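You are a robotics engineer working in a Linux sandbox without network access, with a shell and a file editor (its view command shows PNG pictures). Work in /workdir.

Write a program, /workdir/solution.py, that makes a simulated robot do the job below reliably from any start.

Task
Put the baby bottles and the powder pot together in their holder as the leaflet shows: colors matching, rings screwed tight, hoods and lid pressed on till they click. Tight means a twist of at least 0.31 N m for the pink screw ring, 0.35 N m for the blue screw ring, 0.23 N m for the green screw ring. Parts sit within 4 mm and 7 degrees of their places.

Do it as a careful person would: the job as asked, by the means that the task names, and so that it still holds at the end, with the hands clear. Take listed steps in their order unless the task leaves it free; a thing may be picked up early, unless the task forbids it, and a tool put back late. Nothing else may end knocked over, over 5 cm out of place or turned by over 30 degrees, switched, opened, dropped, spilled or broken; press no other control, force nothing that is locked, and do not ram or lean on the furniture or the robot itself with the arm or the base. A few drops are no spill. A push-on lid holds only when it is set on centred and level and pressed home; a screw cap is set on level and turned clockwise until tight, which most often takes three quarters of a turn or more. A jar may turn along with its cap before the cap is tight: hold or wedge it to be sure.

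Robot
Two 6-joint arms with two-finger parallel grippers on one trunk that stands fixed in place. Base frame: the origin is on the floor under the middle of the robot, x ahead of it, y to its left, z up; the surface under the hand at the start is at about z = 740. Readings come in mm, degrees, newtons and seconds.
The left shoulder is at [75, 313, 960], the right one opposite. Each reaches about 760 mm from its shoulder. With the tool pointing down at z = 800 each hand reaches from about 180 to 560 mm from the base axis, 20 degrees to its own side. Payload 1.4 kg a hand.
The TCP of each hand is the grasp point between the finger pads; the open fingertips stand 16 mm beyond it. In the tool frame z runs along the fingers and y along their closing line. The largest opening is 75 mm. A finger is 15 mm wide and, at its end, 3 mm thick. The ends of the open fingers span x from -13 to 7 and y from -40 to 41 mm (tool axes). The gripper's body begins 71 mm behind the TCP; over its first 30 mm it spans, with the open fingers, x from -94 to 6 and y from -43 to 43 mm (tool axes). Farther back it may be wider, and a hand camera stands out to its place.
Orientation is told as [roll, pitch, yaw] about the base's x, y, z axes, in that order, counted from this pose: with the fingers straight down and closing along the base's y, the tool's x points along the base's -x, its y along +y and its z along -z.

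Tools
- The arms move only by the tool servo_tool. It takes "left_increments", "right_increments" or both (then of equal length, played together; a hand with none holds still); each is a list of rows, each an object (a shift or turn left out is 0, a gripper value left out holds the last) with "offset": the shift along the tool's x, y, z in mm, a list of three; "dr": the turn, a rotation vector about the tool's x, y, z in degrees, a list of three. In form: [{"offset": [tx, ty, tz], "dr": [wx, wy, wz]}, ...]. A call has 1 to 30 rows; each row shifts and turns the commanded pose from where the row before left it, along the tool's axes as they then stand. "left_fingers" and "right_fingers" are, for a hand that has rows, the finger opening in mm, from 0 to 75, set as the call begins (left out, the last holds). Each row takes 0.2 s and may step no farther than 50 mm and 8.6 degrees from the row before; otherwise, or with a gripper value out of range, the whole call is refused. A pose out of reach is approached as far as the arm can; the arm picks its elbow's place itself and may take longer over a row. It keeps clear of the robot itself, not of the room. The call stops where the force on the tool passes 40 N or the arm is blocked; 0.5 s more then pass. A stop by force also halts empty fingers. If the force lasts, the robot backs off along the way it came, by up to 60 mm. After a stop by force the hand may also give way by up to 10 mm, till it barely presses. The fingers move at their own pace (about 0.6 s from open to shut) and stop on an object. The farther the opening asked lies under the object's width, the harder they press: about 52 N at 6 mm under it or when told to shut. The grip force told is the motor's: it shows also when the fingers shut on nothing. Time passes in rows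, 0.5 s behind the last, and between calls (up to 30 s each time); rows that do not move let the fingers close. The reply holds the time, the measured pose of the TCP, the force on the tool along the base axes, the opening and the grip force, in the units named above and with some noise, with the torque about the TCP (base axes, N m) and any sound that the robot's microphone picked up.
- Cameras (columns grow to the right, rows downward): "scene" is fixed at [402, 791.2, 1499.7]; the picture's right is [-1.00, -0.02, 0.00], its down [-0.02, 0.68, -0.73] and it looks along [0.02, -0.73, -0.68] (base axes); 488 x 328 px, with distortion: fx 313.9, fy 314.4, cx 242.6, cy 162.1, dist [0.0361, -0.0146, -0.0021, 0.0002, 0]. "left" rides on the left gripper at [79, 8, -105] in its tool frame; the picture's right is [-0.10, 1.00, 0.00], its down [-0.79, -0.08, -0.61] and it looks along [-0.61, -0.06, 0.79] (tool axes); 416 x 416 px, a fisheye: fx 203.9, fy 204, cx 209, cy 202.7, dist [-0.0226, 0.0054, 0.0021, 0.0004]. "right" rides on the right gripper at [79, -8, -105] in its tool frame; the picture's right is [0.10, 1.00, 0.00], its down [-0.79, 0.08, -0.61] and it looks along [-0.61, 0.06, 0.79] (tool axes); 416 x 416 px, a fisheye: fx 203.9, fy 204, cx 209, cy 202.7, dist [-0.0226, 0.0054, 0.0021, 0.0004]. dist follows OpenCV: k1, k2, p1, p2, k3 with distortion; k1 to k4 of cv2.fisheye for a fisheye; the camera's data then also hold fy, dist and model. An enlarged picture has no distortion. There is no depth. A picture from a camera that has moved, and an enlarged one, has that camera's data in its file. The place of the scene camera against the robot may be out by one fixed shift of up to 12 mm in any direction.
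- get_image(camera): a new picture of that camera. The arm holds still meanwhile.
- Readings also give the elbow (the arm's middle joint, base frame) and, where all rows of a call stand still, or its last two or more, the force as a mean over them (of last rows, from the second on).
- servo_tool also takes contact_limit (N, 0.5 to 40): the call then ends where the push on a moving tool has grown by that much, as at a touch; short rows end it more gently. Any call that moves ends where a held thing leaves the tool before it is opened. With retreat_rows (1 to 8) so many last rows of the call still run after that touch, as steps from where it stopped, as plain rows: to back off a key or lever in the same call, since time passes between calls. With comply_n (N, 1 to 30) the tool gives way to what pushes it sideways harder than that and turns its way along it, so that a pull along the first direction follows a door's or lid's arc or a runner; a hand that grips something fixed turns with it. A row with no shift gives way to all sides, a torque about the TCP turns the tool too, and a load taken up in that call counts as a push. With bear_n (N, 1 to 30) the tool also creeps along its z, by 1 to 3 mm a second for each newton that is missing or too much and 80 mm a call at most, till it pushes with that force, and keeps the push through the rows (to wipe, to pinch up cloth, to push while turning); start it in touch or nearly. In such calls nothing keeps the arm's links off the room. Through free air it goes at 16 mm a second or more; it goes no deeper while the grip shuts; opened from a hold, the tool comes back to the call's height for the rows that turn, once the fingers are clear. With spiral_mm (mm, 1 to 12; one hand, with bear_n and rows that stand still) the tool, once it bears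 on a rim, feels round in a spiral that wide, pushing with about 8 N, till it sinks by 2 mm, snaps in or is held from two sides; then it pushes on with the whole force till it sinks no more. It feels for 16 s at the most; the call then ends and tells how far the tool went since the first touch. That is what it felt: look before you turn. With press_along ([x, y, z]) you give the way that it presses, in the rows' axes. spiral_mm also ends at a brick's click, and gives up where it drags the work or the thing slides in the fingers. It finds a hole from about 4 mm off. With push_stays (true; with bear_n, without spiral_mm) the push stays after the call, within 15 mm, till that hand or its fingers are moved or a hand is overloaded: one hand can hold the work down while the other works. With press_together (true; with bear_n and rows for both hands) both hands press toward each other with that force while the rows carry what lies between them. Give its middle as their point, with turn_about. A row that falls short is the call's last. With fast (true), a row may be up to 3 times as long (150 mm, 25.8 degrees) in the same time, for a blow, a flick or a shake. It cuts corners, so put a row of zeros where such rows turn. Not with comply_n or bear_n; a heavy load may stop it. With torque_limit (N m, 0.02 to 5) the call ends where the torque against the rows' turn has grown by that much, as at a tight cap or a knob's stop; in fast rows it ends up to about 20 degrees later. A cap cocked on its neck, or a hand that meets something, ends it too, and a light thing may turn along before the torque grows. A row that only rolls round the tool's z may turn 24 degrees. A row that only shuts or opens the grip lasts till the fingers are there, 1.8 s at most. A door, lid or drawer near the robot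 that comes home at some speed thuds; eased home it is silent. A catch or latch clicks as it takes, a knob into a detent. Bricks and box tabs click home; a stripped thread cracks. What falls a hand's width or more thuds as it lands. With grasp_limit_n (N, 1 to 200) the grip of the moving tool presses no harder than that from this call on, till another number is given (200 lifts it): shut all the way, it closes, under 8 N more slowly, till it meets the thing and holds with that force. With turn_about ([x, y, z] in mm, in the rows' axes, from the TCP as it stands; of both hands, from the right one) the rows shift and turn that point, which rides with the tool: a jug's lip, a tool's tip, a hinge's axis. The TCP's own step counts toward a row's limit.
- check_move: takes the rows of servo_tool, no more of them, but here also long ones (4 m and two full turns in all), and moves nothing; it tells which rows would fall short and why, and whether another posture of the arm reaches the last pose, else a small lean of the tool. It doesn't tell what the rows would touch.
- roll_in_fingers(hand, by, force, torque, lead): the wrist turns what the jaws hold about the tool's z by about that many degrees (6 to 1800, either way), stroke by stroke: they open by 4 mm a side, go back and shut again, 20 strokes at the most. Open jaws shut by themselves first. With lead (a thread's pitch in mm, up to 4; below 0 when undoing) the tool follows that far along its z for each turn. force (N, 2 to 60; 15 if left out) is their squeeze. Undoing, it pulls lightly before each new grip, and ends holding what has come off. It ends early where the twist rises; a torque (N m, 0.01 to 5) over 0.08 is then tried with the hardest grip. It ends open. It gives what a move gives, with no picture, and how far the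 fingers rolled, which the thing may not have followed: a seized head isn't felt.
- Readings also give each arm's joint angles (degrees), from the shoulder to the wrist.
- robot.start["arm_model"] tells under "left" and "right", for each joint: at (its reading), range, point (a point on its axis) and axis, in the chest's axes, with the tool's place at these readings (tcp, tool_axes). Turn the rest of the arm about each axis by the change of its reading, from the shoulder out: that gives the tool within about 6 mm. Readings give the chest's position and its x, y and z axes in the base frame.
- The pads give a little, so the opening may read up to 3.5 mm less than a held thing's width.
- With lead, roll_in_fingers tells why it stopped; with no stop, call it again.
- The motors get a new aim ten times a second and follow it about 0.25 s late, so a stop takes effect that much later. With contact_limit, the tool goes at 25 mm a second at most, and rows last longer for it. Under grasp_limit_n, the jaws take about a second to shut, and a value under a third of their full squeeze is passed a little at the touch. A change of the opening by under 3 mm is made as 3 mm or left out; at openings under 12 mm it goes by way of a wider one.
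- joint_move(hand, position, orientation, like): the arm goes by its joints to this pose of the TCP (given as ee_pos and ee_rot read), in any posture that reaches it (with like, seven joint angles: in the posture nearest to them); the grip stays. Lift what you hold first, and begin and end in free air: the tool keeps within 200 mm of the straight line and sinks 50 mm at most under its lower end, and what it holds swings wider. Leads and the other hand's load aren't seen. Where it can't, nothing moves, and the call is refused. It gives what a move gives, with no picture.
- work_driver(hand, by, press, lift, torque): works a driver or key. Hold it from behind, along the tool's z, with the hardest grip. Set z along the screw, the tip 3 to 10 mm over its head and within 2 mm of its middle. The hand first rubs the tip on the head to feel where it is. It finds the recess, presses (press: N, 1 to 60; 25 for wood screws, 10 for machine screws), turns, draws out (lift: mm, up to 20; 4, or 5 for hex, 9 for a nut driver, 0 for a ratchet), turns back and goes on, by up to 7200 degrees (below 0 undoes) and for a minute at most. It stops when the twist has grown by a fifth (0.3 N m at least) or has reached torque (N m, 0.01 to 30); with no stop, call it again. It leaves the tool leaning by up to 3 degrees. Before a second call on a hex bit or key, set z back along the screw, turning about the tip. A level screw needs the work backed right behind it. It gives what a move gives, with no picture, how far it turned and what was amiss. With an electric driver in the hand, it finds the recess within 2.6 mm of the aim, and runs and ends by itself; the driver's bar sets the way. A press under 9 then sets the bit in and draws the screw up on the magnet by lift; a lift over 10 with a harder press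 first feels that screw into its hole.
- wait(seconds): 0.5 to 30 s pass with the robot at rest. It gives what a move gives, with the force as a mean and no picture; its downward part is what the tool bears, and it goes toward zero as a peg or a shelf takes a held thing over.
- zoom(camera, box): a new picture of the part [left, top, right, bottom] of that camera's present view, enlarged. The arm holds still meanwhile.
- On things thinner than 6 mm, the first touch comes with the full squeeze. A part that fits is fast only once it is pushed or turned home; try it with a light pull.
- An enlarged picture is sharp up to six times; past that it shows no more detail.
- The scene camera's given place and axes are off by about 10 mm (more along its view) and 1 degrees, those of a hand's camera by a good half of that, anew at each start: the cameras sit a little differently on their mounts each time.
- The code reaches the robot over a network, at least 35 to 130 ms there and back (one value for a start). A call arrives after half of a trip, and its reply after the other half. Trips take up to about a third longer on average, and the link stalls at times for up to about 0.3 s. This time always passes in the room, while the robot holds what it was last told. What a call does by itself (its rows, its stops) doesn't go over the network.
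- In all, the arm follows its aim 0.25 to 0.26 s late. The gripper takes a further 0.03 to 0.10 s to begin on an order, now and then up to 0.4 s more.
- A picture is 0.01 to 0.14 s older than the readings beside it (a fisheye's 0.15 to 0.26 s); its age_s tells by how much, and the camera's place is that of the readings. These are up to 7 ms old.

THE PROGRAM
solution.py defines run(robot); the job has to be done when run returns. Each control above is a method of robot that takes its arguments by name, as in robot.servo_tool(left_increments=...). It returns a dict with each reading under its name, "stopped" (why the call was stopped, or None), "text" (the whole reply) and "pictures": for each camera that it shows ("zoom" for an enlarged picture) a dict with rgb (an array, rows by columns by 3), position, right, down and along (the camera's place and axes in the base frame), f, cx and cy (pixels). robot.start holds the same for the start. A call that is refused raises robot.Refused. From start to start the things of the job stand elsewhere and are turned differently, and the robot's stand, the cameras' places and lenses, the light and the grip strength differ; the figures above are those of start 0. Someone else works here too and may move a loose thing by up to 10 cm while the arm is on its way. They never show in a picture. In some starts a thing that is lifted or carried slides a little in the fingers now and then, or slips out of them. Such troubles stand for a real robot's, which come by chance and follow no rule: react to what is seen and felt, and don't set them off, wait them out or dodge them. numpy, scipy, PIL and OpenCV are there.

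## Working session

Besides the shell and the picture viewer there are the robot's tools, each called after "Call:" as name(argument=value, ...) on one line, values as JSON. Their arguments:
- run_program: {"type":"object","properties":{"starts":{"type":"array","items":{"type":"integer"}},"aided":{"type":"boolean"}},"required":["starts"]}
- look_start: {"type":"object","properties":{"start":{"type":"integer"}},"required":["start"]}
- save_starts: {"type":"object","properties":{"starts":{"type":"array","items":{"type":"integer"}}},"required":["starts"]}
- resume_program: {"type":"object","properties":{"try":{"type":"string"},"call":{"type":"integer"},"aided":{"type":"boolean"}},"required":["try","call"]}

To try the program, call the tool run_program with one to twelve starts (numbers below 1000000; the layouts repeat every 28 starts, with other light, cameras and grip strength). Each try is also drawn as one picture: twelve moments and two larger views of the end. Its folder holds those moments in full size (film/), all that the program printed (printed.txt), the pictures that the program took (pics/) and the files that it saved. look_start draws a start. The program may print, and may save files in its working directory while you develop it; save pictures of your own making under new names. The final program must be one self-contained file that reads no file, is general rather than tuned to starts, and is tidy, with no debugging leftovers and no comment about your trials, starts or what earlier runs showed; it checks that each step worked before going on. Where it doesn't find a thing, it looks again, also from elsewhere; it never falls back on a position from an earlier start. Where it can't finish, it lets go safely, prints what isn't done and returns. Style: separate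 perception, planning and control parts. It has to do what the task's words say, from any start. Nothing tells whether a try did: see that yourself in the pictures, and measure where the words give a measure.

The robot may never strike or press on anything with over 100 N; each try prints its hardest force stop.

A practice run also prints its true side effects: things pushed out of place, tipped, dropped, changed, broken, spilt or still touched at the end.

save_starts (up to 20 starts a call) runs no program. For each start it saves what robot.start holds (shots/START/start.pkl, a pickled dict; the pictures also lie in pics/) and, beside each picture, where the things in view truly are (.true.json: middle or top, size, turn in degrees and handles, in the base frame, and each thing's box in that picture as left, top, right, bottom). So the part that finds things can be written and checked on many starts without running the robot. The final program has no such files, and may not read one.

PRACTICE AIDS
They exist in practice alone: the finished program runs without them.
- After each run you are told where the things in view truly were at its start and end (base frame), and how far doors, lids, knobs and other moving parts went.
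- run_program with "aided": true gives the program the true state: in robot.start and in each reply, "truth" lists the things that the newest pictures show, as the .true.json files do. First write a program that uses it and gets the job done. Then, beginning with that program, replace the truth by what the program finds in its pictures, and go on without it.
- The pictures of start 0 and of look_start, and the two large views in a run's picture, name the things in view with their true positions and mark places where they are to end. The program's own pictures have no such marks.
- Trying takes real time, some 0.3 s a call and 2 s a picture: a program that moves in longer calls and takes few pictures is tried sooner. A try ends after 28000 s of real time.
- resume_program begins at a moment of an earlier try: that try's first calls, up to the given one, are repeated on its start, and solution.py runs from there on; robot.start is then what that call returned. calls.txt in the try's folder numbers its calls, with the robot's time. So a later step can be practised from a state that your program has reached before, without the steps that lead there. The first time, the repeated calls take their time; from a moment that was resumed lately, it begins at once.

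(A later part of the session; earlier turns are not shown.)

```bash
cd /workdir && cat src/j_job.py | head -420
```

```text
# =============================================================================
# The job
# =============================================================================

# Where a hand looks from in a survey: its bearing and reach from the arm's base, its height, lean and roll.
SURVEY = ((0, 260, 1000, 8, 0), (20, 250, 1000, 8, 70), (35, 300, 1015, 14, 0), (22, 470, 1025, 24, -70),
          (15, 470, 1025, 24, 80), (0, 430, 1025, 24, 0), (-15, 470, 1025, 24, -80), (-22, 470, 1025, 24, 70),
          (-35, 300, 1015, 14, 0), (-20, 250, 1000, 8, -70))
FINGER_REGION = [95, 115, 325, 345]
TIGHT = {"pink": 0.31, "blue": 0.35, "green": 0.23}
THREAD = 860.0   # how far a ring is turned to be sure that it is down
SQUEEZE = 19.0   # how far it is then turned against the steadied bottle, with the teat's rim giving way
PUSH_ON = ("hood", "lid")
BARE = ("well", "bottle", "pot")   # tops that are best located together with their well
ATTEMPTS = 7
MOST_STEPS = 110
SETBACKS = (Mishap, ArithmeticError, LookupError, ValueError)   # a fit or a plan may also break down on its data


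def survey_joints(hand, bearing, reach, height, lean, roll):
    position = flat(arm_base(hand)) + reach * direction(bearing) + height * Z
    return inverse_kinematics(hand, pose(position, tool_rotation(bearing, lean) @ about(2, roll)))


def parking_pose(hand):
    return pose([230.0, 470.0 * SIDE[hand], 1000.0], tool_rotation(35.0 * SIDE[hand], 0.0))


def attempt(action, *arguments):
    try:
        action(*arguments)
    except SETBACKS as setback:
        print(f"{action.__name__.replace('_', ' ')}: {setback}")


class Job:
    """Takes the leaflet's steps one by one, and looks at or feels the outcome of each.

    fast holds the feeders that are tight and the hoods and lid that have clicked. unsure is set when things
    may lie elsewhere than is known; doubted are parts that may no longer be on their stacks.
    """

    def __init__(self, robot):
        self.body = Body(robot)
        self.arms = self.body.arms
        self.parts, self.doubted, self.fast = [], [], set()
        self.planner = self.hold = None
        self.failures, self.hops = Counter(), Counter()
        self.surveys, self.unsure, self.holder_set = 0, False, False

    @property
    def missing(self):
        return lacking(self.parts, self.planner.stacks if self.planner else STACKS)

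    # ----- Looking -----

    def fit_cameras(self):
        """Finds how the cameras sit on the hands, from pictures of the fingers."""
        self.body.move({hand: [survey_joints(hand, *SURVEY[0])] for hand in SIDE})
        shots = {hand: [] for hand in SIDE}
        for opening in (WIDEST, 24.0):
            self.body.play(dict.fromkeys(SIDE, 3 * [pose()]), left_fingers=opening, right_fingers=opening)
            for hand, arm in self.arms.items():
                shots[hand].append((arm.enlarged(FINGER_REGION), arm.opening))
        for hand, arm in self.arms.items():
            arm.model.mount = fit_mount(arm.model.mount, shots[hand])

    def survey(self):
        """Wide pictures of the whole table, from other places each time."""
        pictures, swing, way = [], 5.0 * (self.surveys % 3 - 3 * (self.surveys % 3 == 2)), (-1) ** self.surveys
        self.surveys += 1
        for bearing, reach, height, lean, roll in SURVEY:
            routes = {hand: [survey_joints(hand, bearing + swing, reach, height, lean, way * roll)] for hand in SIDE}
            if self.body.move(routes, left_fingers=4, right_fingers=4) not in (None, FELL_SHORT):
                raise Mishap("an arm was stopped while looking round")
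            pictures += [arm.picture() for arm in self.arms.values()]
        return pictures

    def take_stock(self):
        pictures = [Picture(self.body.reply["pictures"][hand], arm) for hand, arm in self.arms.items()]
        self.fit_cameras()
        for picture in pictures:
            picture.locate()
        while self.missing and self.surveys < 2 or not self.parts and self.surveys < 4:
            pictures += self.survey()
            found = take_stock(pictures)
            self.parts[:] = found if any(part.kind == "well" for part in found) else []
        if not self.parts:
            raise Mishap("the holder was not found")
        for part in self.parts:
            part.pose = grounded(part)
        models = {hand: arm.model for hand, arm in self.arms.items()}
        self.planner = Planner(models, Room(pictures, self.parts), self.parts)

    def find_holder(self, pictures):
        """Seeks the holder anew if it is empty and the pictures don't show it in its place."""
        wells, loose = self.planner.wells, [part for part in self.parts if part.loose]
        if not any(part.well for part in self.parts) and len(cross_check(pictures, wells, loose)) < 8:
            found = holder_through(seek(pictures, [(well.kind, well.colour) for well in wells], loose, False))
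            for well, seen in zip(wells, found):
                well.pose, self.holder_set = seen.pose, False

    def look_round(self):
        """Looks over the whole table again for parts that have moved or fallen."""
        for arm in self.arms.values():
            self.park(arm)
        pictures = self.survey()
        for picture in pictures:
            review(picture, self.parts, [])
        self.find_holder(pictures)
        unseen = [part for part in self.parts if (part.loose or part in self.doubted)
                  and len(cross_check(pictures, [part], self.planner.others(part))) < 2]
        self.parts[:] = [part for part in self.parts if not (part.loose and part in unseen)]
        known = [part for part in self.parts if part not in unseen]
        for part in seek(pictures, lacking(known, self.planner.stacks), known, True):
            if any(length(flat(p.centre - part.centre)) < 20 for p in unseen if not p.loose):
                continue
            if (part.kind, part.colour) not in self.missing:
                self.parts.remove([p for p in unseen if p.name == part.name and p in self.parts][0])
            self.parts.append(part.at(grounded(part)))
        self.unsure, self.doubted = False, []

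    def glance(self, arm):
        """Follows what has moved within the hand's view; tells how far the holder has."""
        carried = self.carried()
        before = np.array([well.foot for well in self.planner.wells])
        review(arm.picture(), self.parts, carried)
        moved = length(np.array([well.foot for well in self.planner.wells]) - before).max()
        self.holder_set &= moved < 30
        return moved

    def carried(self):
        """The parts in the hand, with their poses brought up to date."""
        if self.hold is None:
            return []
        load = self.planner.moving_with(self.hold.part)
        shift_all(load, self.arms[self.hold.hand].tool @ self.hold.inside @ inverse(self.hold.part.pose))
        return load

    def look_at(self, arm, part, guess):
        """The part as it is seen from close by."""
        sighting = fit_loose(arm.close_up([guess], 16), guess, self.planner.others(part))
        if sighting.score < 0.35:
            self.unsure = True
            raise Mishap("it is not where it was seen before")
        return sighting.part

    def look_at_held(self, arm):
        hold = self.hold
        self.carried()
        found, score = fit_held(arm.close_up([hold.part], 12), hold.part, self.planner.others(hold.part))
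        if score > 0.3:
            hold.inside = inverse(arm.tool) @ found.pose

    def look_at_stack(self, arm, stack):
        """Where a stack's foot would be under its top, as that is seen from close by; None if it is not seen."""
        self.carried()
        bare = stack[-1].kind in BARE
        shown = stack if bare else stack[1:]
        picture, others = arm.close_up(shown, 12), self.planner.others(*shown)
        fit = fit_parts(picture, shown, 10.0, (10, 10, 2.0), 0.0 if bare else (1.5, 1.5, 0), others)
        top = shown[-1].at(fit.motion @ shown[-1].pose)
        there = fit.quality > 0.25 and (bare or overlap(picture, top, others) > 0.3)
        return stack[0].foot + top.centre - shown[-1].centre if there else None

    def look_at_seat(self, arm, well, seat):
        """The seat's place as it is seen from just over it, in one picture with the held part."""
        hold, stack = self.hold, self.planner.stack(well)
        self.carried()
        offset = seat - hold.part.seated(well).foot - hold.handling.early * Z
        stack = stack if stack[-1].kind in BARE else stack[1:]
        shown = [part.at(shifted(part.pose, offset)) for part in stack]
        picture = arm.close_up([hold.part, *shown], 8, seat[2] - 55)
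        others = self.planner.others(*stack, hold.part)
        found, score = fit_held(picture, hold.part, others + shown)
        if score > 0.5:
            hold.inside = inverse(arm.tool) @ found.pose
        faint = 0.14 * (stack[-1].kind == "pot")   # its edges hardly show
        for search, spread, least in ((7.0, 4, 0.45), (20.0, 12, 0.52)):
            fit = fit_parts(picture, shown, search, (spread, spread, 2.0), 0.0, others + self.carried())
            shift = apply(fit.motion, seat) - seat
            if fit.quality > least - faint and length(flat(shift)) < search and abs(shift[2]) < 5:
                return seat + shift
        return seat

    def doubt(self, stack):
        self.unsure, self.doubted = True, stack[1:]
        return Mishap(f"the {stack[-1].name} is not where it was seen before")

    # ----- Moving -----

    def park(self, arm):
        if length((arm.tool - parking_pose(arm.hand))[:3, 3]) > 25:
            self.follow(arm, parking_pose(arm.hand), arm.opening)

    def travel(self, arm, tool, opening=None):
        """Takes the tool through the air to a pose, with the other arm out of the way."""
        for other in self.arms.values():
            if other is not arm:
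                self.park(other)
        self.follow(arm, tool, opening)

    def follow(self, arm, tool, opening):
        hold = self.hold if self.hold and self.hold.hand == arm.hand else None
        obstacles = self.planner.others(*self.carried()) if hold else self.parts
        level = hold and hold.part.kind != "vent" and min(hold.part.axis[2], (tool @ hold.inside)[2, 2]) > 0.9
        upright = hold.inside[:3, 2] if level else None
        goal = arm.model.nearest(tool)
        if joint_room(goal) < -2:
            raise Mishap("it is out of reach")
        route = self.planner.route(arm.hand, arm.q, goal, max(opening or 0, arm.opening), obstacles,
                                   hold.skin if hold else np.zeros((0, 3)), upright)
        fingers = {} if hold else {arm.hand + "_fingers": float(np.clip(opening, 0, WIDEST))}
        self.check(arm, arm.move(route, 30.0 if hold else 42.0, **fingers))

    def check(self, arm, stopped=None):
        """Makes sure that a move has met nothing and that the hand still holds what it held."""
        if self.hold and self.hold.hand == arm.hand and not arm.holds(self.hold.handling):
            load = self.carried()
            shift_all(load, self.hold.origin @ inverse(self.hold.part.pose))
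            self.hold, self.unsure = None, True
            raise Mishap("it slipped out of the fingers")
        if stopped:
            self.unsure = True
            raise Mishap(f"the {arm.hand} arm was stopped")

    def rise(self, arm, height, **options):
        """Takes the tool straight up or down, as far as the arm reaches."""
        tools = shifted(arm.tool, np.linspace(0, height, 6)[:, None] * Z)
        reached = np.flatnonzero(joint_room(arm.model.nearest(tools)) > -1)
        if len(reached) and reached[-1]:
            stopped = arm.line(tools[reached[-1]], **options)
            self.check(arm, None if options else stopped)
            if height > 0:
                arm.adapt(2.5)

    def descend(self, arm, tool, height):
        """Lowers the open hand to a pose, with a halt at which the arm's droop is felt."""
        self.check(arm, arm.line(shifted(tool, 0.7 * height * Z), shifted(tool, 14 * Z), speed=14.0, rest=2))
        self.settle(arm, tool, (2.5, 2.8, 3.2, 4.0, 5.5))

    def settle(self, arm, tool, tolerances):
        """Brings the hand to rest at a pose that is near, with one try for each tolerance."""
        for within in tolerances:
            arm.adapt()
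            self.check(arm, arm.line(tool, speed=7.0, rest=2 if arm.q[2] > 36 else 8))   # a straight elbow creeps
            if abs(arm.tool[2, 3] - tool[2, 3]) < within and arm.q[2] > 46:
                arm.centre(np.zeros(3), tool[:3, 3], 1.8)
            if np.abs(arm.tool - tool)[:3, 3].max() < within:
                return
        raise Mishap("the hand does not get to it")

    def release(self, arm, height):
        opening = self.hold.handling.opening
        self.hold = None
        arm.open(opening)
        self.rise(arm, height)

    # ----- Taking and setting down -----

    def take(self, arm, carry):
        """Grips a part and lifts it. Tells False, with nothing touched, if things have moved since the plan."""
        part, handling, height = carry.part, carry.handling, approach_height(carry.part)
        planned = part.frame @ carry.grasp
        self.travel(arm, shifted(planned, height * Z), handling.opening)
        self.glance(arm)
        if length((part.frame @ carry.grasp - planned)[:3, 3]) > 30:
            return False
        seen = self.look_at(arm, part, part)
        if not misread(arm.q, seen, part):
            shift_all(self.planner.moving_with(part), grounded(seen) @ inverse(part.pose))
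        if not self.planner.still_fits(carry):
            return False
        self.descend(arm, seen.frame @ carry.grasp, height)
        if arm.q[2] < 36:   # a stretched arm is best guided by sight
            seen = self.look_at(arm, part, seen)
            if np.abs(arm.tool - seen.frame @ carry.grasp)[:3, 3].max() > 2.2:
                self.settle(arm, seen.frame @ carry.grasp, np.linspace(2.2, 3.2, 8))
        tool = seen.frame @ carry.grasp
        place = self.rest_on_rim(arm, seen.frame, 11.0) if handling is HANDLING["teat"] else seen.frame
        if not arm.grip(handling):
            self.rise(arm, height)
            raise Mishap("the fingers did not get hold of it")
        inside = inverse(arm.tool) @ place
        inside = shifted(inside, -(inverse(arm.tool) @ tool)[1, 3] * Y)
        self.hold, part.well = Hold(arm.hand, part, handling, inside, inside, part.pose), None
        self.rise(arm, height)
        return True

    @staticmethod
    def rest_on_rim(arm, place, depth):
        """Slides the fingers loosely down a teat till their tips bear on its rim; tells the teat's pose then."""
        arm.open(SHAPES["teat"].soft + 1)
        arm.bear_down(depth)
        tips = apply(arm.tool, np.array(box([-7.5, 7.5], [0], [FINGERTIP])))
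        return shifted(place, (tips[:, 2].min() - TEAT_RIM - place[2, 3]) * Z)

    def lay_down(self, arm, end):
        """Puts what the hand holds on the table."""
        self.check(arm, arm.line(shifted(end, 25 * Z), shifted(end, 2.5 * Z), speed=12.0))
        if self.hold.handling.force > 24:
            arm.push(self.hold.foot, 5)
        self.leave(arm)

    def leave(self, arm):
        """Lets go of what has been lowered onto the table."""
        load, part = self.carried(), self.hold.part
        shift_all(load, at_rest(part) @ inverse(part.pose))
        self.release(arm, approach_height(part))

    def relay(self, arm, goal):
        """Brings what the hand holds to a resting place."""
        for look in (True, False):
            end = self.planner.stance(self.hold, goal, arm.tool)
            if end is None:
                raise Mishap("there is no room to put it down")
            if look:
                self.travel(arm, shifted(end, 45 * Z))
                self.glance(arm)
                if goal.kind != "well":
                    self.look_at_held(arm)
        self.travel(arm, shifted(end, 40 * Z))
        self.lay_down(arm, end)

    def seat_stance(self, arm, well):
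        end = self.planner.stance(self.hold, self.hold.part.seated(well), arm.tool)
        if end is None:
            raise Mishap("its place can't be reached")
        return end

    def sight_seat(self, arm, well):
        """Looks at the held part and at its stack; tells the tool's pose at the seat."""
        hold, stack, tried = self.hold, self.planner.stack(well), []
        for _ in range(4):
            hover = shifted(self.seat_stance(arm, well), hold.handling.lift * Z)
            tried.append(self.planner.viewpoint(hold, hover, stack[-1], tried))
            self.travel(arm, tried[-1])
            if self.glance(arm) > 25:
                continue
            self.look_at_held(arm)
            if hold.part.kind == "teat" and abs(hold.foot[0]) > 7.5:
                raise Mishap("it sits at the edge of the fingers")
            if hold.part.kind in PUSH_ON and hold.swung:
                raise Mishap("it has swung in the fingers")
            foot = self.look_at_stack(arm, stack)
            if foot is not None:
                return shifted(self.seat_stance(arm, well), foot - well.foot)
        raise self.doubt(stack)

    def close_in(self, arm, well, end):
        """Brings the held part from high over its seat to just over it, by sight; tells the seat's place."""
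        hold, handling = self.hold, self.hold.handling
        seat = apply(end, hold.foot)
        self.travel(arm, shifted(end, handling.lift * Z))
        seat = np.r_[self.look_at_seat(arm, well, seat)[:2], seat[2]]
        for _ in range(3):
            over = shifted(end, seat - apply(end, hold.foot))
            tools = [shifted(over, height * Z) for height in (arm.tool[2, 3] - over[2, 3], handling.gate)]
            self.check(arm, arm.line(*tools, speed=10.0, rest=2))
            arm.adapt(0.8)
            before, seat = seat, self.look_at_seat(arm, well, seat)
            if length(flat(seat - before)) < 4.5:
                break
        return seat

    def lower_on(self, arm, well, end, aside):
        """Lowers the held part onto its seat, or that far aside of it; tells the seat's place and if it is down."""
        hold, kind = self.hold, self.hold.part.kind
        seat = self.close_in(arm, well, end)
        point = apply(hold.inside, hold.part.shape.centre * (kind == "vent"))
        aside = (aside + hold.handling.bias) * unit(flat(arm.tool[:3, 0]))
        arm.centre(point, seat + aside, 0.7)
        if kind == "teat":
            seat = self.look_at_seat(arm, well, seat)
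            arm.centre(point, seat + aside, 0.7)
            if length(flat(seat + aside - apply(arm.tool, hold.foot))) > 2.6:   # it would be tipped off the knob
                return seat, False
        self.check(arm, arm.line(shifted(arm.tool, (seat - apply(arm.tool, hold.foot))[2] * Z), speed=6.0, rest=1))
        if kind == "teat":
            return seat, self.slide_on(arm, seat)
        if kind == "vent":
            self.look_at_held(arm)
        else:
            self.check(arm, arm.push(hold.foot, 5))
            if not self.is_down(arm, seat):
                arm.feel_round()
                self.check(arm)
        if kind == "ring" and not self.is_down(arm, seat):   # it may be on its thread, and have slid in the fingers
            self.look_at_held(arm)
        return seat, self.is_down(arm, seat)

    def is_down(self, arm, seat):
        there = arm.tool @ self.hold.inside
        return there[2, 3] - seat[2] < self.hold.handling.leeway and angle_between(there[:3, 2], Z) < 12

    def slide_on(self, arm, seat):
        """Pushes a teat down by its rim, as it fits the vent's knob only while it is round.

        Tells if it is on the knob; it sits low then, and can't be squeezed flat. If not, the fingers have it again.
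        """
        hold, place = self.hold, arm.tool @ self.hold.inside
        place = self.rest_on_rim(arm, place, place[2, 3] - seat[2] + hold.handling.early + 3)
        arm.shut(hold.handling)
        self.check(arm)
        hold.inside = inverse(arm.tool) @ place
        return place[2, 3] < seat[2] - 2.5 or arm.opening > hold.handling.width + 1.2

    def clicked(self, heard):
        """Whether there has been a click since that many sounds were heard."""
        return any("snap" in sound or "click" in sound for sound in self.body.sounds[heard:])

    def press(self, arm, point, heard):
        """Presses down ever harder at a point in tool axes, till there is a click; tells if there was one."""
        first = apply(arm.tool, point)
        for force in (11, 17, 22, 27, 32):
            strayed = length((apply(arm.tool, point) - first) * [1.0, 1.0, 0.5]) > 8
            if self.clicked(heard) or strayed or arm.push(point, force):
                break
```

```bash
cd /workdir && sed -n 420,700p src/j_job.py
```

```text
                break
        arm.relax()
        return self.clicked(heard)

    def seat(self, arm, well):
        """Sets what the hand holds in its place, and presses it home if it is a hood or the lid."""
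        part, lift, heard = self.hold.part, self.hold.handling.lift, len(self.body.sounds)
        for aside in (0.0, 0.0, 2.0, -2.0):
            seat, down = self.lower_on(arm, well, self.sight_seat(arm, well), aside)
            if down or part.kind in PUSH_ON and self.clicked(heard):
                break
            self.rise(arm, lift)
        else:
            raise Mishap("it does not go into its place")
        if part.kind in PUSH_ON and self.press(arm, self.hold.foot, heard):
            self.fast.add(part)
        part.pose, part.well = part.seated(well).pose, well
        self.release(arm, max(lift, 50.0))
        if part.kind not in PUSH_ON or part not in self.fast:
            self.inspect(arm, part, seat - HANDLING[part.kind].early * (part.kind != "ring") * Z)

    def inspect(self, arm, part, seat):
        """Makes sure that a part sits on its seat; one that does not counts as loose again."""
        expected, enough = part.at(pose(seat)), 0.85 if part.kind in PUSH_ON else 0.55
        found, score = fit_seated(arm.close_up([expected], 16), expected, self.planner.others(part), enough)
        miss = (found.centre - expected.centre) / (2.0 if part.kind == "vent" else 1.0)
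        askew = angle_between(found.axis, Z) > (16 if part.kind == "vent" else 8)
        high = miss[2] > HANDLING[part.kind].leeway + 2 and part.kind not in ("ring", "teat")
        if score > 0.35 and length(flat(miss)) < 10 and not high and not askew:
            return
        self.hops[part] += 1
        part.pose, part.well = shifted(found.pose, flat(part.foot - seat)), None
        self.unsure |= score < 0.35
        raise Mishap("it does not sit right")

    def carry(self, carry):
        arm = self.arms[carry.hand]
        if not self.take(arm, carry):
            self.failures[carry.part.name] += 0.4
        elif carry.goal.well:
            self.seat(arm, carry.goal.well)
        else:
            self.hops[carry.part] += 1
            self.relay(arm, carry.goal)
            self.holder_set |= carry.part.kind == "well"

    # ----- Screwing and pressing -----

    def screw(self, arm, stroke):
        """One stroke: grips the ring and turns it under a push."""
        handling = HANDLING["ring"]
        if not arm.grip(handling):
            raise Mishap("the fingers did not get hold of it")
        self.check(arm, arm.push(handling.depth * Z, RING_PUSH))
        self.check(arm, arm.move(arm.model.joints(stroke[1:]), 47.0, pushing=True))
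        arm.open(handling.opening)

    def screw_down(self, ring):
        """Turns a ring till the bottle turns along in its well; from then on the stack is one feeder."""
        hand, stroke = self.planner.somehow(self.planner.stroke, ring)
        arm, handling, stack = self.arms[hand], HANDLING["ring"], self.planner.stack(ring.well)
        self.travel(arm, shifted(stroke[0], handling.lift * Z), handling.opening)
        if self.glance(arm) > 20:
            return
        seen, score = fit_tilted(arm.close_up([ring], 12), ring.at(shifted(ring.pose, 4 * Z)),
                                 self.planner.others(ring), 10.0, (10, 10, 3), 0.0)
        if score < 0.35:
            raise self.doubt(stack)
        stroke = shifted(self.planner.stroke(ring, [hand])[1], flat(seen.foot - ring.foot))
        self.travel(arm, shifted(stroke[0], handling.lift * Z), handling.opening)
        self.descend(arm, stroke[0], handling.lift)
        for count in range(int(np.ceil(THREAD / (10 * len(stroke) - 10)))):
            if count:
                self.check(arm, arm.move(arm.model.joints(stroke[::-1]), 47.0))
            self.screw(arm, stroke)
        self.rise(arm, handling.lift)
        self.parts[:] = self.planner.others(*stack[1:]) + [Part("feeder", ring.colour, pose()).seated(ring.well)]
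        self.planner.stacks[ring.colour] = ("feeder", "hood")

    def steady(self, helper, grip):
        """The second hand looks at the feeder that the first one holds, and grips its body."""
        feeder, = self.carried()
        self.check(helper, helper.line(grip @ pose(-60 * Z), speed=20.0))
        seen, score = fit_tilted(helper.close_up([feeder], 12), feeder, self.planner.others(feeder), 14.0, 8, 2.0)
        if score < 0.3:
            raise Mishap("the second hand does not see it")
        grip = shifted(grip, apply(seen.pose, STEADYING.height * Z) - apply(grip, STEADYING.depth * Z))
        self.check(helper, helper.line(grip @ pose(-40 * Z), grip, speed=10.0))
        helper.centre(np.zeros(3), grip[:3, 3], 1.8)
        if not helper.grip(STEADYING):
            raise Mishap("the second hand did not get hold of it")

    def twist(self, arm, helper):
        """Turns the ring of a steadied feeder well past the torque asked for; tells if it got there.

        The joints' friction adds to the torque read at the ring and takes from that read at the bottle.
        """
        feeder, = self.carried()
        axis, centre, tight = feeder.axis, feeder.centre, TIGHT[feeder.colour]
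        efforts = {own.hand: (apply(inverse(own.tool), centre), way * RING_PUSH * axis, way * (2 * tight + 0.1) * axis)
                   for own, way in ((arm, -1), (helper, 1))}
        firsts, turns, idle, most = (arm.tool, helper.tool), np.zeros(2), 0.0, 0.0
        self.check(arm, self.body.exert(efforts))
        for _ in range(int(TWIST / 4)):
            step = np.clip(idle + SQUEEZE + 2 - np.ptp(turns), 3, 6)
            goal = turned(firsts[0], turn(-min(turns[0] + step, TWIST) * axis), centre)
            self.check(arm, arm.line(goal, speed=12.0, rest=2, pushing=True))
            turns = np.array([turn_vector(first[:3, :3] @ own.tool[:3, :3].T) @ axis
                              for own, first in zip((arm, helper), firsts)])
            felt = np.subtract(arm.reading("ft_torque"), helper.reading("ft_torque")) @ axis / 2
            most = max(most, felt)
            idle = np.ptp(turns) if most < 0.2 else idle
            if np.ptp(turns) - idle > SQUEEZE + 7 * (most < 1.5 * tight + 0.1) or felt > 1.1:
                break
        return most > 1.35 * tight + 0.08

    def tighten(self, feeder):
        """Lifts a feeder out of its well, tightens its ring between both hands and puts it back."""
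        well, carry = feeder.well, self.planner.somehow(self.planner.lifting, feeder)
        arm, helper = self.arms[carry.hand], self.arms[OTHER[carry.hand]]
        if carry.part is not feeder:
            return self.carry(carry)
        if not self.take(arm, carry):
            raise Mishap("it has moved")
        self.look_at_held(arm)
        tool, grip = self.planner.meeting(self.hold)
        self.travel(arm, tool)
        self.look_at_held(arm)
        self.follow(helper, grip @ pose(-STAND_OFF * Z), WIDEST)
        try:
            self.steady(helper, grip)
            if self.twist(arm, helper):
                self.fast.add(feeder)
        finally:
            self.body.exert({arm.hand: IDLE, helper.hand: IDLE})
            helper.open(WIDEST)
            helper.line(helper.tool @ pose(-45 * Z), grip @ pose(-STAND_OFF * Z), speed=20.0)
        self.seat(arm, well)
        if feeder not in self.fast:
            raise Mishap("it does not get tight")

    def press_home(self, part):
        """Presses on the top of a hood or lid that has not clicked yet; if that fails, it is to be set on anew."""
        hand, tool = self.planner.touch(part)
        arm, heard = self.arms[hand], len(self.body.sounds)
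        self.travel(arm, shifted(tool, 40 * Z), 0.0)
        if self.glance(arm) > 20:
            return
        seat = self.look_at_stack(arm, [part.well, part])
        if seat is None:
            raise self.doubt([part.well, part])
        tool = shifted(self.planner.touch(part)[1], flat(seat - part.well.foot))
        self.check(arm, arm.line(tool, speed=10.0))
        clicked = self.press(arm, FINGERTIP * Z, heard)
        self.rise(arm, 40.0)
        if not clicked:
            part.well = None
            raise Mishap("it does not click")
        self.fast.add(part)

    # ----- The steps in their order -----

    def done(self, part):
        return not part.loose and (part in self.fast or part.kind not in PUSH_ON + ("ring", "feeder"))

    def next_part(self):
        """The first part in the leaflet's order that is not done and whose stack is ready for it."""
        ready = []
        for part in self.parts:
            if self.done(part) or self.failures[part.name] >= ATTEMPTS * (2 if part.kind in ("vent", "teat") else 1):
                continue
            well = part.well or self.planner.well_for(part)
            below = [p for p in self.planner.stack(well)[1:] if p is not part and self.done(p)]
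            if len(below) == self.planner.stacks[well.colour].index(part.kind):
                ready.append(part)
        return min(ready, default=None, key=lambda p: (STEPS.index(p.kind), self.failures[p.name] // 2, p.loose,
                                                       -self.hops[p], strain(p.centre).min()))

    def prepare(self):
        """The carry that has to come before the holder is filled, if there is one."""
        if any(part.well for part in self.parts) or self.failures["holder"] >= ATTEMPTS:
            self.planner.site = self.planner.wells
            return None
        carry = None if self.holder_set else self.planner.somehow(self.planner.holder_carry)
        if carry is None:
            self.holder_set, self.planner.site = True, self.planner.wells
        return carry or self.planner.somehow(self.planner.rescue)

    def step(self):
        """Takes the next step; tells False when there is none left."""
        name, carry, self.planner.grace = "holder", None, 0.0
        for arm in self.arms.values():
            arm.command = None
        try:
            if self.unsure:
                self.look_round()
            carry = self.prepare()
            if carry is None:
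                part = self.next_part()
                if part is None:
                    self.unsure = bool(self.missing) and self.surveys < 6
                    return self.unsure
                name = part.name
                if not part.loose:
                    {"ring": self.screw_down, "feeder": self.tighten}.get(part.kind, self.press_home)(part)
                    return True
                carry = self.planner.somehow(self.planner.next_carry, part, self.hops[part])
            self.carry(carry)
        except SETBACKS as setback:
            print(f"{name}: {setback}")
            self.failures[name] += 1
            self.unsure |= carry is None and int(self.failures[name]) == 2
            self.planner.failed += [carry] if carry else []
            self.let_go()
        return True

    def put_away(self, arm):
        end = self.planner.refuge(self.hold, arm.tool)
        if end is None:
            raise Mishap("there is no room to put it down")
        self.travel(arm, shifted(end, 40 * Z))
        self.lay_down(arm, end)

    def put_aside(self, arm):
        """Takes what the hand holds, as it hangs there, over a free place and lowers it."""
        self.carried()
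        for ways in itertools.islice(self.planner.resting_places(self.hold.part), 40):
            tool = shifted(arm.tool, flat(ways[0].centre - self.hold.part.centre)) if ways else None
            if ways and joint_room(arm.model.joints(tool)) > 5:
                self.travel(arm, tool)
                break
        self.put_down_here(arm)

    def put_down_here(self, arm):
        """Lowers what the hand holds till it touches something."""
        self.rise(arm, TABLE - min(part.skin[:, 2].min() for part in self.carried()), contact_limit=8)
        self.unsure = True
        self.leave(arm)

    def withdraw(self, arm):
        self.hold = None
        if arm.tool[2, 3] < TABLE + 190:
            if arm.reading("grasp_force") > 2 and arm.opening > 2:
                arm.open(min(arm.opening + 14, WIDEST))
            self.rise(arm, 55.0)

    def let_go(self):
        """Puts down whatever a hand holds and takes the hands clear of the parts."""
        for remedy in (self.put_away, self.put_aside, self.put_down_here):
            if self.hold:
                attempt(remedy, self.arms[self.hold.hand])
        for arm in self.arms.values():
            attempt(self.withdraw, arm)

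    def assemble(self):
        self.take_stock()
        for _ in range(MOST_STEPS):
            if not self.step():
                break
        for arm in self.arms.values():
            attempt(self.park, arm)

    def report(self):
        undone = [f"{colour} {kind} (not found)" for kind, colour in self.missing]
        undone += [part.name for part in self.parts if not self.done(part)]
        print("Not done: " + ", ".join(undone) if undone else "All parts are in their places, tight and clicked.")


def run(robot):
    job = Job(robot)
    attempt(job.assemble)
    job.report()
```

```bash
cd /workdir && sed -n 1,300p src/h_plan.py
```

```text
# =============================================================================
# Planning
# =============================================================================

SPINS = np.arange(0.0, 360.0, 10.0)
BLOCKER_COST = 8.0
HOP_COST = 3.0
MOST_GRACE = 7.0
ROLLING = ("bottle", "feeder", "pot", "hood")
TWIST = 50.0
RING_PUSH = 18.0   # a ring binds unless it is pushed onto its bottle
STAND_OFF = 140.0
OTHER = {"left": "right", "right": "left"}


@dataclass
class Handling:
    """How a kind of part is gripped and set in its place."""
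    height: float   # of the grip on the part's axis
    depth: float    # of the grip beyond the TCP
    floor: float    # the height on the part that the fingertips stay over
    width: float
    opening: float
    force: float
    early: float    # how far over its last height it is let go
    gate: float     # how far over that it has to be centred
    lift: float     # how far over that it is clear of its stack
    leeway: float   # how far over that it may seem to be when it is in its place
    ease: float     # the lean of the tool that begins to make setting it in place harder
    leans: tuple = ((-60, 70),)
    skew: float = 0.0   # of the fingers' closing line against the square to the part's axis
    least: float = 0.0   # the opening that the fingers shut to at most
    give: float = 4.0   # by how much the opening may differ from the width
    care: float = 1.0   # how much an awkward posture counts when it is set in its place
    push: float = 0.0   # how hard it may have to be pressed to go home
    bias: float = 0.0   # how much nearer to the camera its seat lies than it looks

    def __post_init__(self):
        self.lean = np.concatenate([np.arange(low, high + 1, 2.5) for low, high in self.leans])
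        lean = self.lean[:, None] + 0 * SPINS
        tip = (FINGERTIP - self.depth) * np.cos(np.radians(lean)) + 8.0 * np.abs(np.sin(np.radians(lean)))
        height = np.maximum(self.height, self.floor + tip)
        rotations = about(2, SPINS) @ about(0, self.skew) @ tool_rotation(0.0, lean)
        self.grasps = pose(height[..., None] * Z, rotations) @ pose(-self.depth * Z)


HANDLING = {
    "bottle": Handling(72.0, 8.0, 0.0, 51.3, 68, 40, 0.0, 30, 55, 12.0, 28),
    "pot": Handling(40.0, 8.0, 30.0, 51.5, 68, 40, 0.0, 30, 55, 12.0, 28),
    "vent": Handling(87.5, 8.0, 0.0, 33.5, 48, 22, 8.0, 9, 100, 5.0, 40, ((-110, 135),)),
    "teat": Handling(9.0, 10.5, 9.0, 22.4, 44, 8, 7.0, 10, 33, 5.5, 9, least=22.0, give=2.4, care=2.5),
    "ring": Handling(7.0, 10.5, 2.5, 51.3, 66, 45, 6.4, 16, 62, 7.5, 15),
    "feeder": Handling(107.5, 8.0, 96.0, 51.3, 66, 59, 0.0, 30, 55, 12.0, 22),
    "hood": Handling(24.0, 6.0, 10.0, 50.3, 66, 40, 0.0, 13, 56, 7.5, 14, give=8.0, care=1.6, push=25.0),
    "lid": Handling(7.0, 10.5, 2.5, 51.3, 66, 59, 0.0, 13, 40, 6.0, 14, care=1.6, push=25.0, bias=1.3),
    "well": Handling(12.0, 8.0, 5.0, 63.7, 74, 59, 0.0, 0, 45, 0.0, 45),
}
# Grips that only serve to bring a part out of a tight or a far place: a vent's tube, its head with the very
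# fingertips, a ring's collar, a teat's tip, and the side of what has fallen over.
SPARE_GRIPS = {
    **{kind: [replace(HANDLING[kind], leans=((-135, -62.5), (72.5, 135)))] for kind in ROLLING},
    "vent": [Handling(48.0, 11.5, 0.0, 7.4, 24, 22, 0.0, 0, 0, 0.0, 45, ((-135, -65), (82.5, 135))),
             *(replace(HANDLING["vent"], depth=10.5, opening=45, skew=skew) for skew in (-12.0, 12.0))],
    "ring": [Handling(18.0, 11.5, 16.0, 43.0, 58, 25, 0.0, 0, 0, 0.0, 45, ((-60, 57.5),))],
    "teat": [Handling(29.0, 11.0, 0.0, 10.0, 32, 8, 0.0, 0, 0, 0.0, 45, give=6.0)],
}
# The second hand's grip on a feeder's body while the ring is tightened.
STEADYING = Handling(42.0, 1.0, 0.0, 51.3, 75, 59, 0.0, 0, 0, 0.0, 0, ((-90, -90),))


class Mishap(Exception):
    """A step did not go as planned."""


@dataclass
class Carry:
    """One hand takes a part and sets it down. grasp is the tool in the part's frame, end the tool's last pose."""
    hand: str
    part: Part
    handling: Handling
    lean: float
    grasp: np.ndarray
    goal: Part
    end: np.ndarray
    cost: float


@dataclass
class Hold:
    """A part in a hand. inside is its pose in tool axes now, taken the same at first, origin its former pose."""
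    hand: str
    part: Part
    handling: Handling
    inside: np.ndarray
    taken: np.ndarray
    origin: np.ndarray

    @property
    def foot(self):
        return self.inside[:3, 3]

    @property
    def swung(self):
        """Whether the tool now has to lean far, and much more than at first, to hold the part upright."""
        now, first = (angle_between(place[:3, 2], -Z) for place in (self.inside, self.taken))
        return now > max(first + 8, 26)

    @property
    def skin(self):
        """The load's surface in tool axes; a well stands for the whole holder."""
        offsets = WELL_OFFSETS - WELL_OFFSETS[WELL_ORDER.index(self.part.colour)] if self.part.kind == "well" else [0]
        return np.vstack([apply(self.inside, self.part.shape.skin + offset * X) for offset in offsets])


def approach_height(part):
    """How far over its grasp the open fingers are clear of a part."""
    handling = HANDLING[part.kind]
    if part.axis[2] < 0.9:
        return max(45.0, part.shape.radius + 36)
    return max(handling.lift, 45.0, part.shape.height - handling.height + 22)


def strain(points):
    """A quick guess, for each hand, of how awkward it is to work at points on the table."""
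    radius = np.array([length(flat(points - arm_base(hand))) for hand in SIDE])
    return (np.maximum(radius - 440, 0) / 90) ** 2 + (np.maximum(290 - radius, 0) / 60) ** 2


def cheapest(costs):
    return min(own.min() for own in costs.values())


def longest_run(flags):
    """First index and length of the longest run of true flags round a circle."""
    twice = np.r_[flags, flags]
    return max(((i, int(np.argmin(np.r_[twice[i:i + len(flags)], False]))) for i in range(len(flags))),
               key=lambda run: run[1])


def hands_apart(hand, tools, other_tool):
    """The gap between the two open hands, for each pose of one of them."""
    (own, own_radii), (other, other_radii) = (gripper_balls(h, WIDEST) for h in (hand, OTHER[hand]))
    distances = length(apply(tools, own)[:, :, None] - apply(other_tool, other))
    return (distances - other_radii - own_radii[:, None]).min((1, 2))


def overreach(hand, q, opening, push):
    """How deep the commanded pose lies in the robot's own body, which it refuses, when the tool pushes down."""
    middles, radii = gripper_balls(hand, opening)
    commands = forward(hand, q + GIVE * joint_torques(hand, q, np.zeros(3), -push * Z))
    return (radii - body_distance(apply(commands, middles))).max(1)


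def paced(hand, route, speed):
    """Joint angles along a route, one set for each row of at most speed mm."""
    knots = np.linspace(0, len(route) - 1, 24 * (len(route) - 1) + 1)
    fine = np.stack([np.interp(knots, np.arange(len(route)), column) for column in route.T], 1)
    poses = forward(hand, fine)
    steps = inverse(poses[:-1]) @ poses[1:]
    cost = np.maximum(length(steps[:, :3, 3]), 6.0 * length(turn_vector(steps[:, :3, :3])))
    done = np.r_[0, np.cumsum(cost + 1e-6)]
    count = int(np.ceil(done[-1] / speed))
    count += min(count - 1, 2)
    pace = np.minimum(np.minimum(np.arange(1, count + 1), np.arange(count, 0, -1)), 3.0)
    marks = np.cumsum(pace) / pace.sum() * done[-1]
    return np.stack([np.interp(marks, done, column) for column in fine.T], 1)


class Planner:
    """Chooses grasps, resting places and ways for the arms.

    site holds the wells as they are to stand, stacks the kinds of part that go into each, and failed the carries
    that went wrong, so that they are next tried in another way. grace is by how much the margins are narrowed.
    """

    def __init__(self, models, room, parts):
        self.models, self.room, self.parts = models, room, parts
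        self.site, self.stacks, self.failed, self.grace = self.wells, dict(STACKS), [], 0.0
        self.front = min(part.centre[0] for part in parts)

    @property
    def wells(self):
        return [part for part in self.parts if part.kind == "well"]

    def others(self, *parts):
        return [other for other in self.parts if other not in parts]

    def moving_with(self, part):
        return self.wells if part.kind == "well" else [part]

    def stack(self, well):
        return [well] + sorted((p for p in self.parts if p.well is well), key=lambda p: STEPS.index(p.kind))

    def later(self, part, well):
        """What will stand round a part when its turn comes."""
        step = STEPS.index(part.kind)
        stacks = [Part(kind, own.colour, pose()).seated(own) for own in self.site for kind in self.stacks[own.colour]
                  if STEPS.index(kind) < step + (own is not well)]
        return self.site + stacks + [p for p in self.others(part) if p.loose and STEPS.index(p.kind) >= step]

    def gaps(self, hand, q, opening, obstacles, load=np.zeros((0, 3))):
        """How far the arm and its load stay from the table, the robot's body, the room and each obstacle."""
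        middles, radii = gripper_balls(hand, opening)
        tools, joints = self.models[hand].tool(q), arm_chain(hand, q)[1]
        forearm = joints[:, 3:4] + np.array([[0.0], [0.25], [0.5]]) * (joints[:, 2:3] - joints[:, 3:4])
        points = np.concatenate([forearm, apply(tools, np.vstack([middles, load]))], 1)
        radii = np.r_[np.full(3, 38.0), radii, np.zeros(len(load))]
        gaps = np.full((3 + len(obstacles), len(q)), 99.0)
        gaps[0] = (points[..., 2] - TABLE - radii).min(1)
        gaps[1] = (body_distance(points) - radii)[:, 3:].min(1)
        gaps[2] = (self.room.distance(points) - radii).min(1)
        for row, part in zip(gaps[3:], obstacles):
            near = (length(points[:, ::3] - part.centre) < 150).any(1)
            row[near] = (part.shape.distance(apply(inverse(part.pose), points[near])) - radii).min(1)
        return gaps

    def drawn_in(self, hand, tools):
        """Tool poses nearer to the arm by the grace beyond MOST_GRACE, as its reach is known to a few mm only."""
        return shifted(tools, max(self.grace - MOST_GRACE, 0) * unit(flat(arm_base(hand) - tools[..., :3, 3])))

    def rate(self, hand, tools, lift, opening, obstacles, ease, push=0.0, under_way=False):
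        """The cost of working at each tool pose, coming down from lift mm above it; inf where that can't be.

        A plan that is under way has narrower margins, so that it need not be given up for a small correction.
        """
        model, grace = self.models[hand], min(self.grace + 3.0 * under_way, MOST_GRACE)
        tools = self.drawn_in(hand, tools)
        q, high = model.nearest(tools, min(self.grace, grace)), model.nearest(shifted(tools, lift * Z), 2 * grace)
        room = np.minimum(joint_room(q), joint_room(high)) + grace / 2
        fit = (room > 2.5) & (np.minimum(q[..., 2], high[..., 2]) > 21 - grace) & (np.abs(tools[..., 2, 1]) < 0.65)
        costs = np.full(fit.shape, np.inf)
        if fit.any():
            q, gaps = q[fit], self.gaps(hand, q[fit], opening, obstacles) + grace
            price = np.r_[np.inf, np.inf, [BLOCKER_COST if part.loose else np.inf for part in obstacles]]
            leaning = (angle_between(tools[fit][:, :3, 2], -Z) / ease) ** 2 + 6 * tools[fit][:, 2, 1] ** 2
            cramped = 1.5 * ramp(room[fit], 14, 2) ** 2 + 0.3 * (q[:, 5] / 90) ** 2
            stretched = 2 * ramp(q[:, 2], 55, 21) ** 2 + 4 * ramp(q[:, 2], 40, 21) ** 2
            crowded = (2 * ramp(gaps[1:], 16, 2) ** 2 + np.where(gaps[1:] < 2, price[:, None], 0)).sum(0)
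            crowded += 12 * ramp(overreach(hand, q, opening, push), 0, 30) if push else 0
            costs[fit] = np.where(gaps[0] < max(1.5, grace - 2), np.inf, leaning + cramped + stretched + crowded)
        return costs

    def blindness(self, hand, tools, obstacles):
        """For each tool pose, the cost of what stands in the camera's line of sight to the fingertips."""
        line = apply(tools, np.linspace(self.models[hand].mount[:3, 3], 40 * Z, 6)[:4])
        gaps = [part.shape.distance(apply(inverse(part.pose), line)).min(-1) for part in obstacles]
        return 2.5 * ramp(np.min(gaps, 0), 28, 4)

    def picks(self, part, obstacles, handling=None):
        """For each hand, the costs of taking the part or of setting it down there, by lean and spin."""
        handling = handling or HANDLING[part.kind]
        tools = part.frame @ handling.grasps
        askew = np.abs(SPINS % 180 - 90) * (part.kind == "well")   # the holder is best gripped along its length
        tools[:, askew > 30] = np.nan
        if part.kind == "well":
            obstacles = obstacles + [part.at(part.pose @ pose(way * WELL_PITCH * X)) for way in (-1, 1)]
        return {hand: self.rate(hand, tools, approach_height(part), handling.opening, obstacles, 45) + (askew / 15) ** 2
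                for hand in SIDE}

    def seats(self, goal, obstacles):
        handling = HANDLING[goal.kind]
        tools = shifted(goal.frame @ handling.grasps, handling.early * Z)
        past = 4 * ramp(handling.lean, 58, 75)[:, None]   # the camera then looks past the stack
        terms = handling.lift, handling.opening, obstacles, handling.ease, handling.push
        return {hand: handling.care * self.rate(hand, tools, *terms) + self.blindness(hand, tools, obstacles) + past
                for hand in SIDE}

    def still_fits(self, carry):
        """Whether a carry's grasp can be taken as things now stand."""
        part, opening = carry.part, carry.handling.opening
        obstacles = [p.at(p.pose, fixed=True) for p in self.others(*self.moving_with(part))]
        tools = (part.frame @ carry.grasp)[None]
        return np.isfinite(self.rate(carry.hand, tools, 30.0, opening, obstacles, 45, under_way=True)[0])

    def stance(self, hold, goal, now):
        """The tool pose that sets a held part down at its goal, not far from the pose now; None if there is none."""
        handling, spins = hold.handling, np.arange(0.0, 1 if goal.kind == "well" else 360, 5.0)
        tools = goal.frame @ pose(rotation=about(2, spins)) @ inverse(hold.inside)
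        tips = apply(tools[0], gripper_balls(hold.hand, handling.width)[0])[:, 2].min()
        tools = shifted(tools, Z * (handling.early if goal.well else np.clip(TABLE + 2 - tips, 0, 8)))
        obstacles = [p.at(p.pose, fixed=True) for p in self.others(*self.moving_with(hold.part))]
        lift, ease, push = (handling.lift, handling.ease, handling.push) if goal.well else (30.0, 45, 0.0)
        costs = self.rate(hold.hand, tools, lift, handling.opening, obstacles, ease, push, under_way=True)
        costs += angle_between(tools[:, :3, 0], now[:3, 0]) / 120
        costs += self.blindness(hold.hand, tools, obstacles) if goal.well else 0
        return tools[costs.argmin()] if np.isfinite(costs.min()) else None

    def refuge(self, hold, now):
        """A tool pose that puts a held part back where it was, or else on a free place of the table."""
        part = hold.part.at(hold.origin)
        back = [[part]] if part.skin[:, 2].min() < TABLE + 12 else []
        free = list(itertools.islice(self.resting_places(hold.part), 60 * part.loose))
        places = free + back if part.kind == "teat" else back + free   # a teat is best taken anew from an easy place
        stances = (self.stance(replace(hold, inside=inside), rest, now)
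                   for inside in (hold.inside, hold.taken) for ways in places for rest in ways)
        return next((tool for tool in stances if tool is not None), None)

    def touch(self, part):
```

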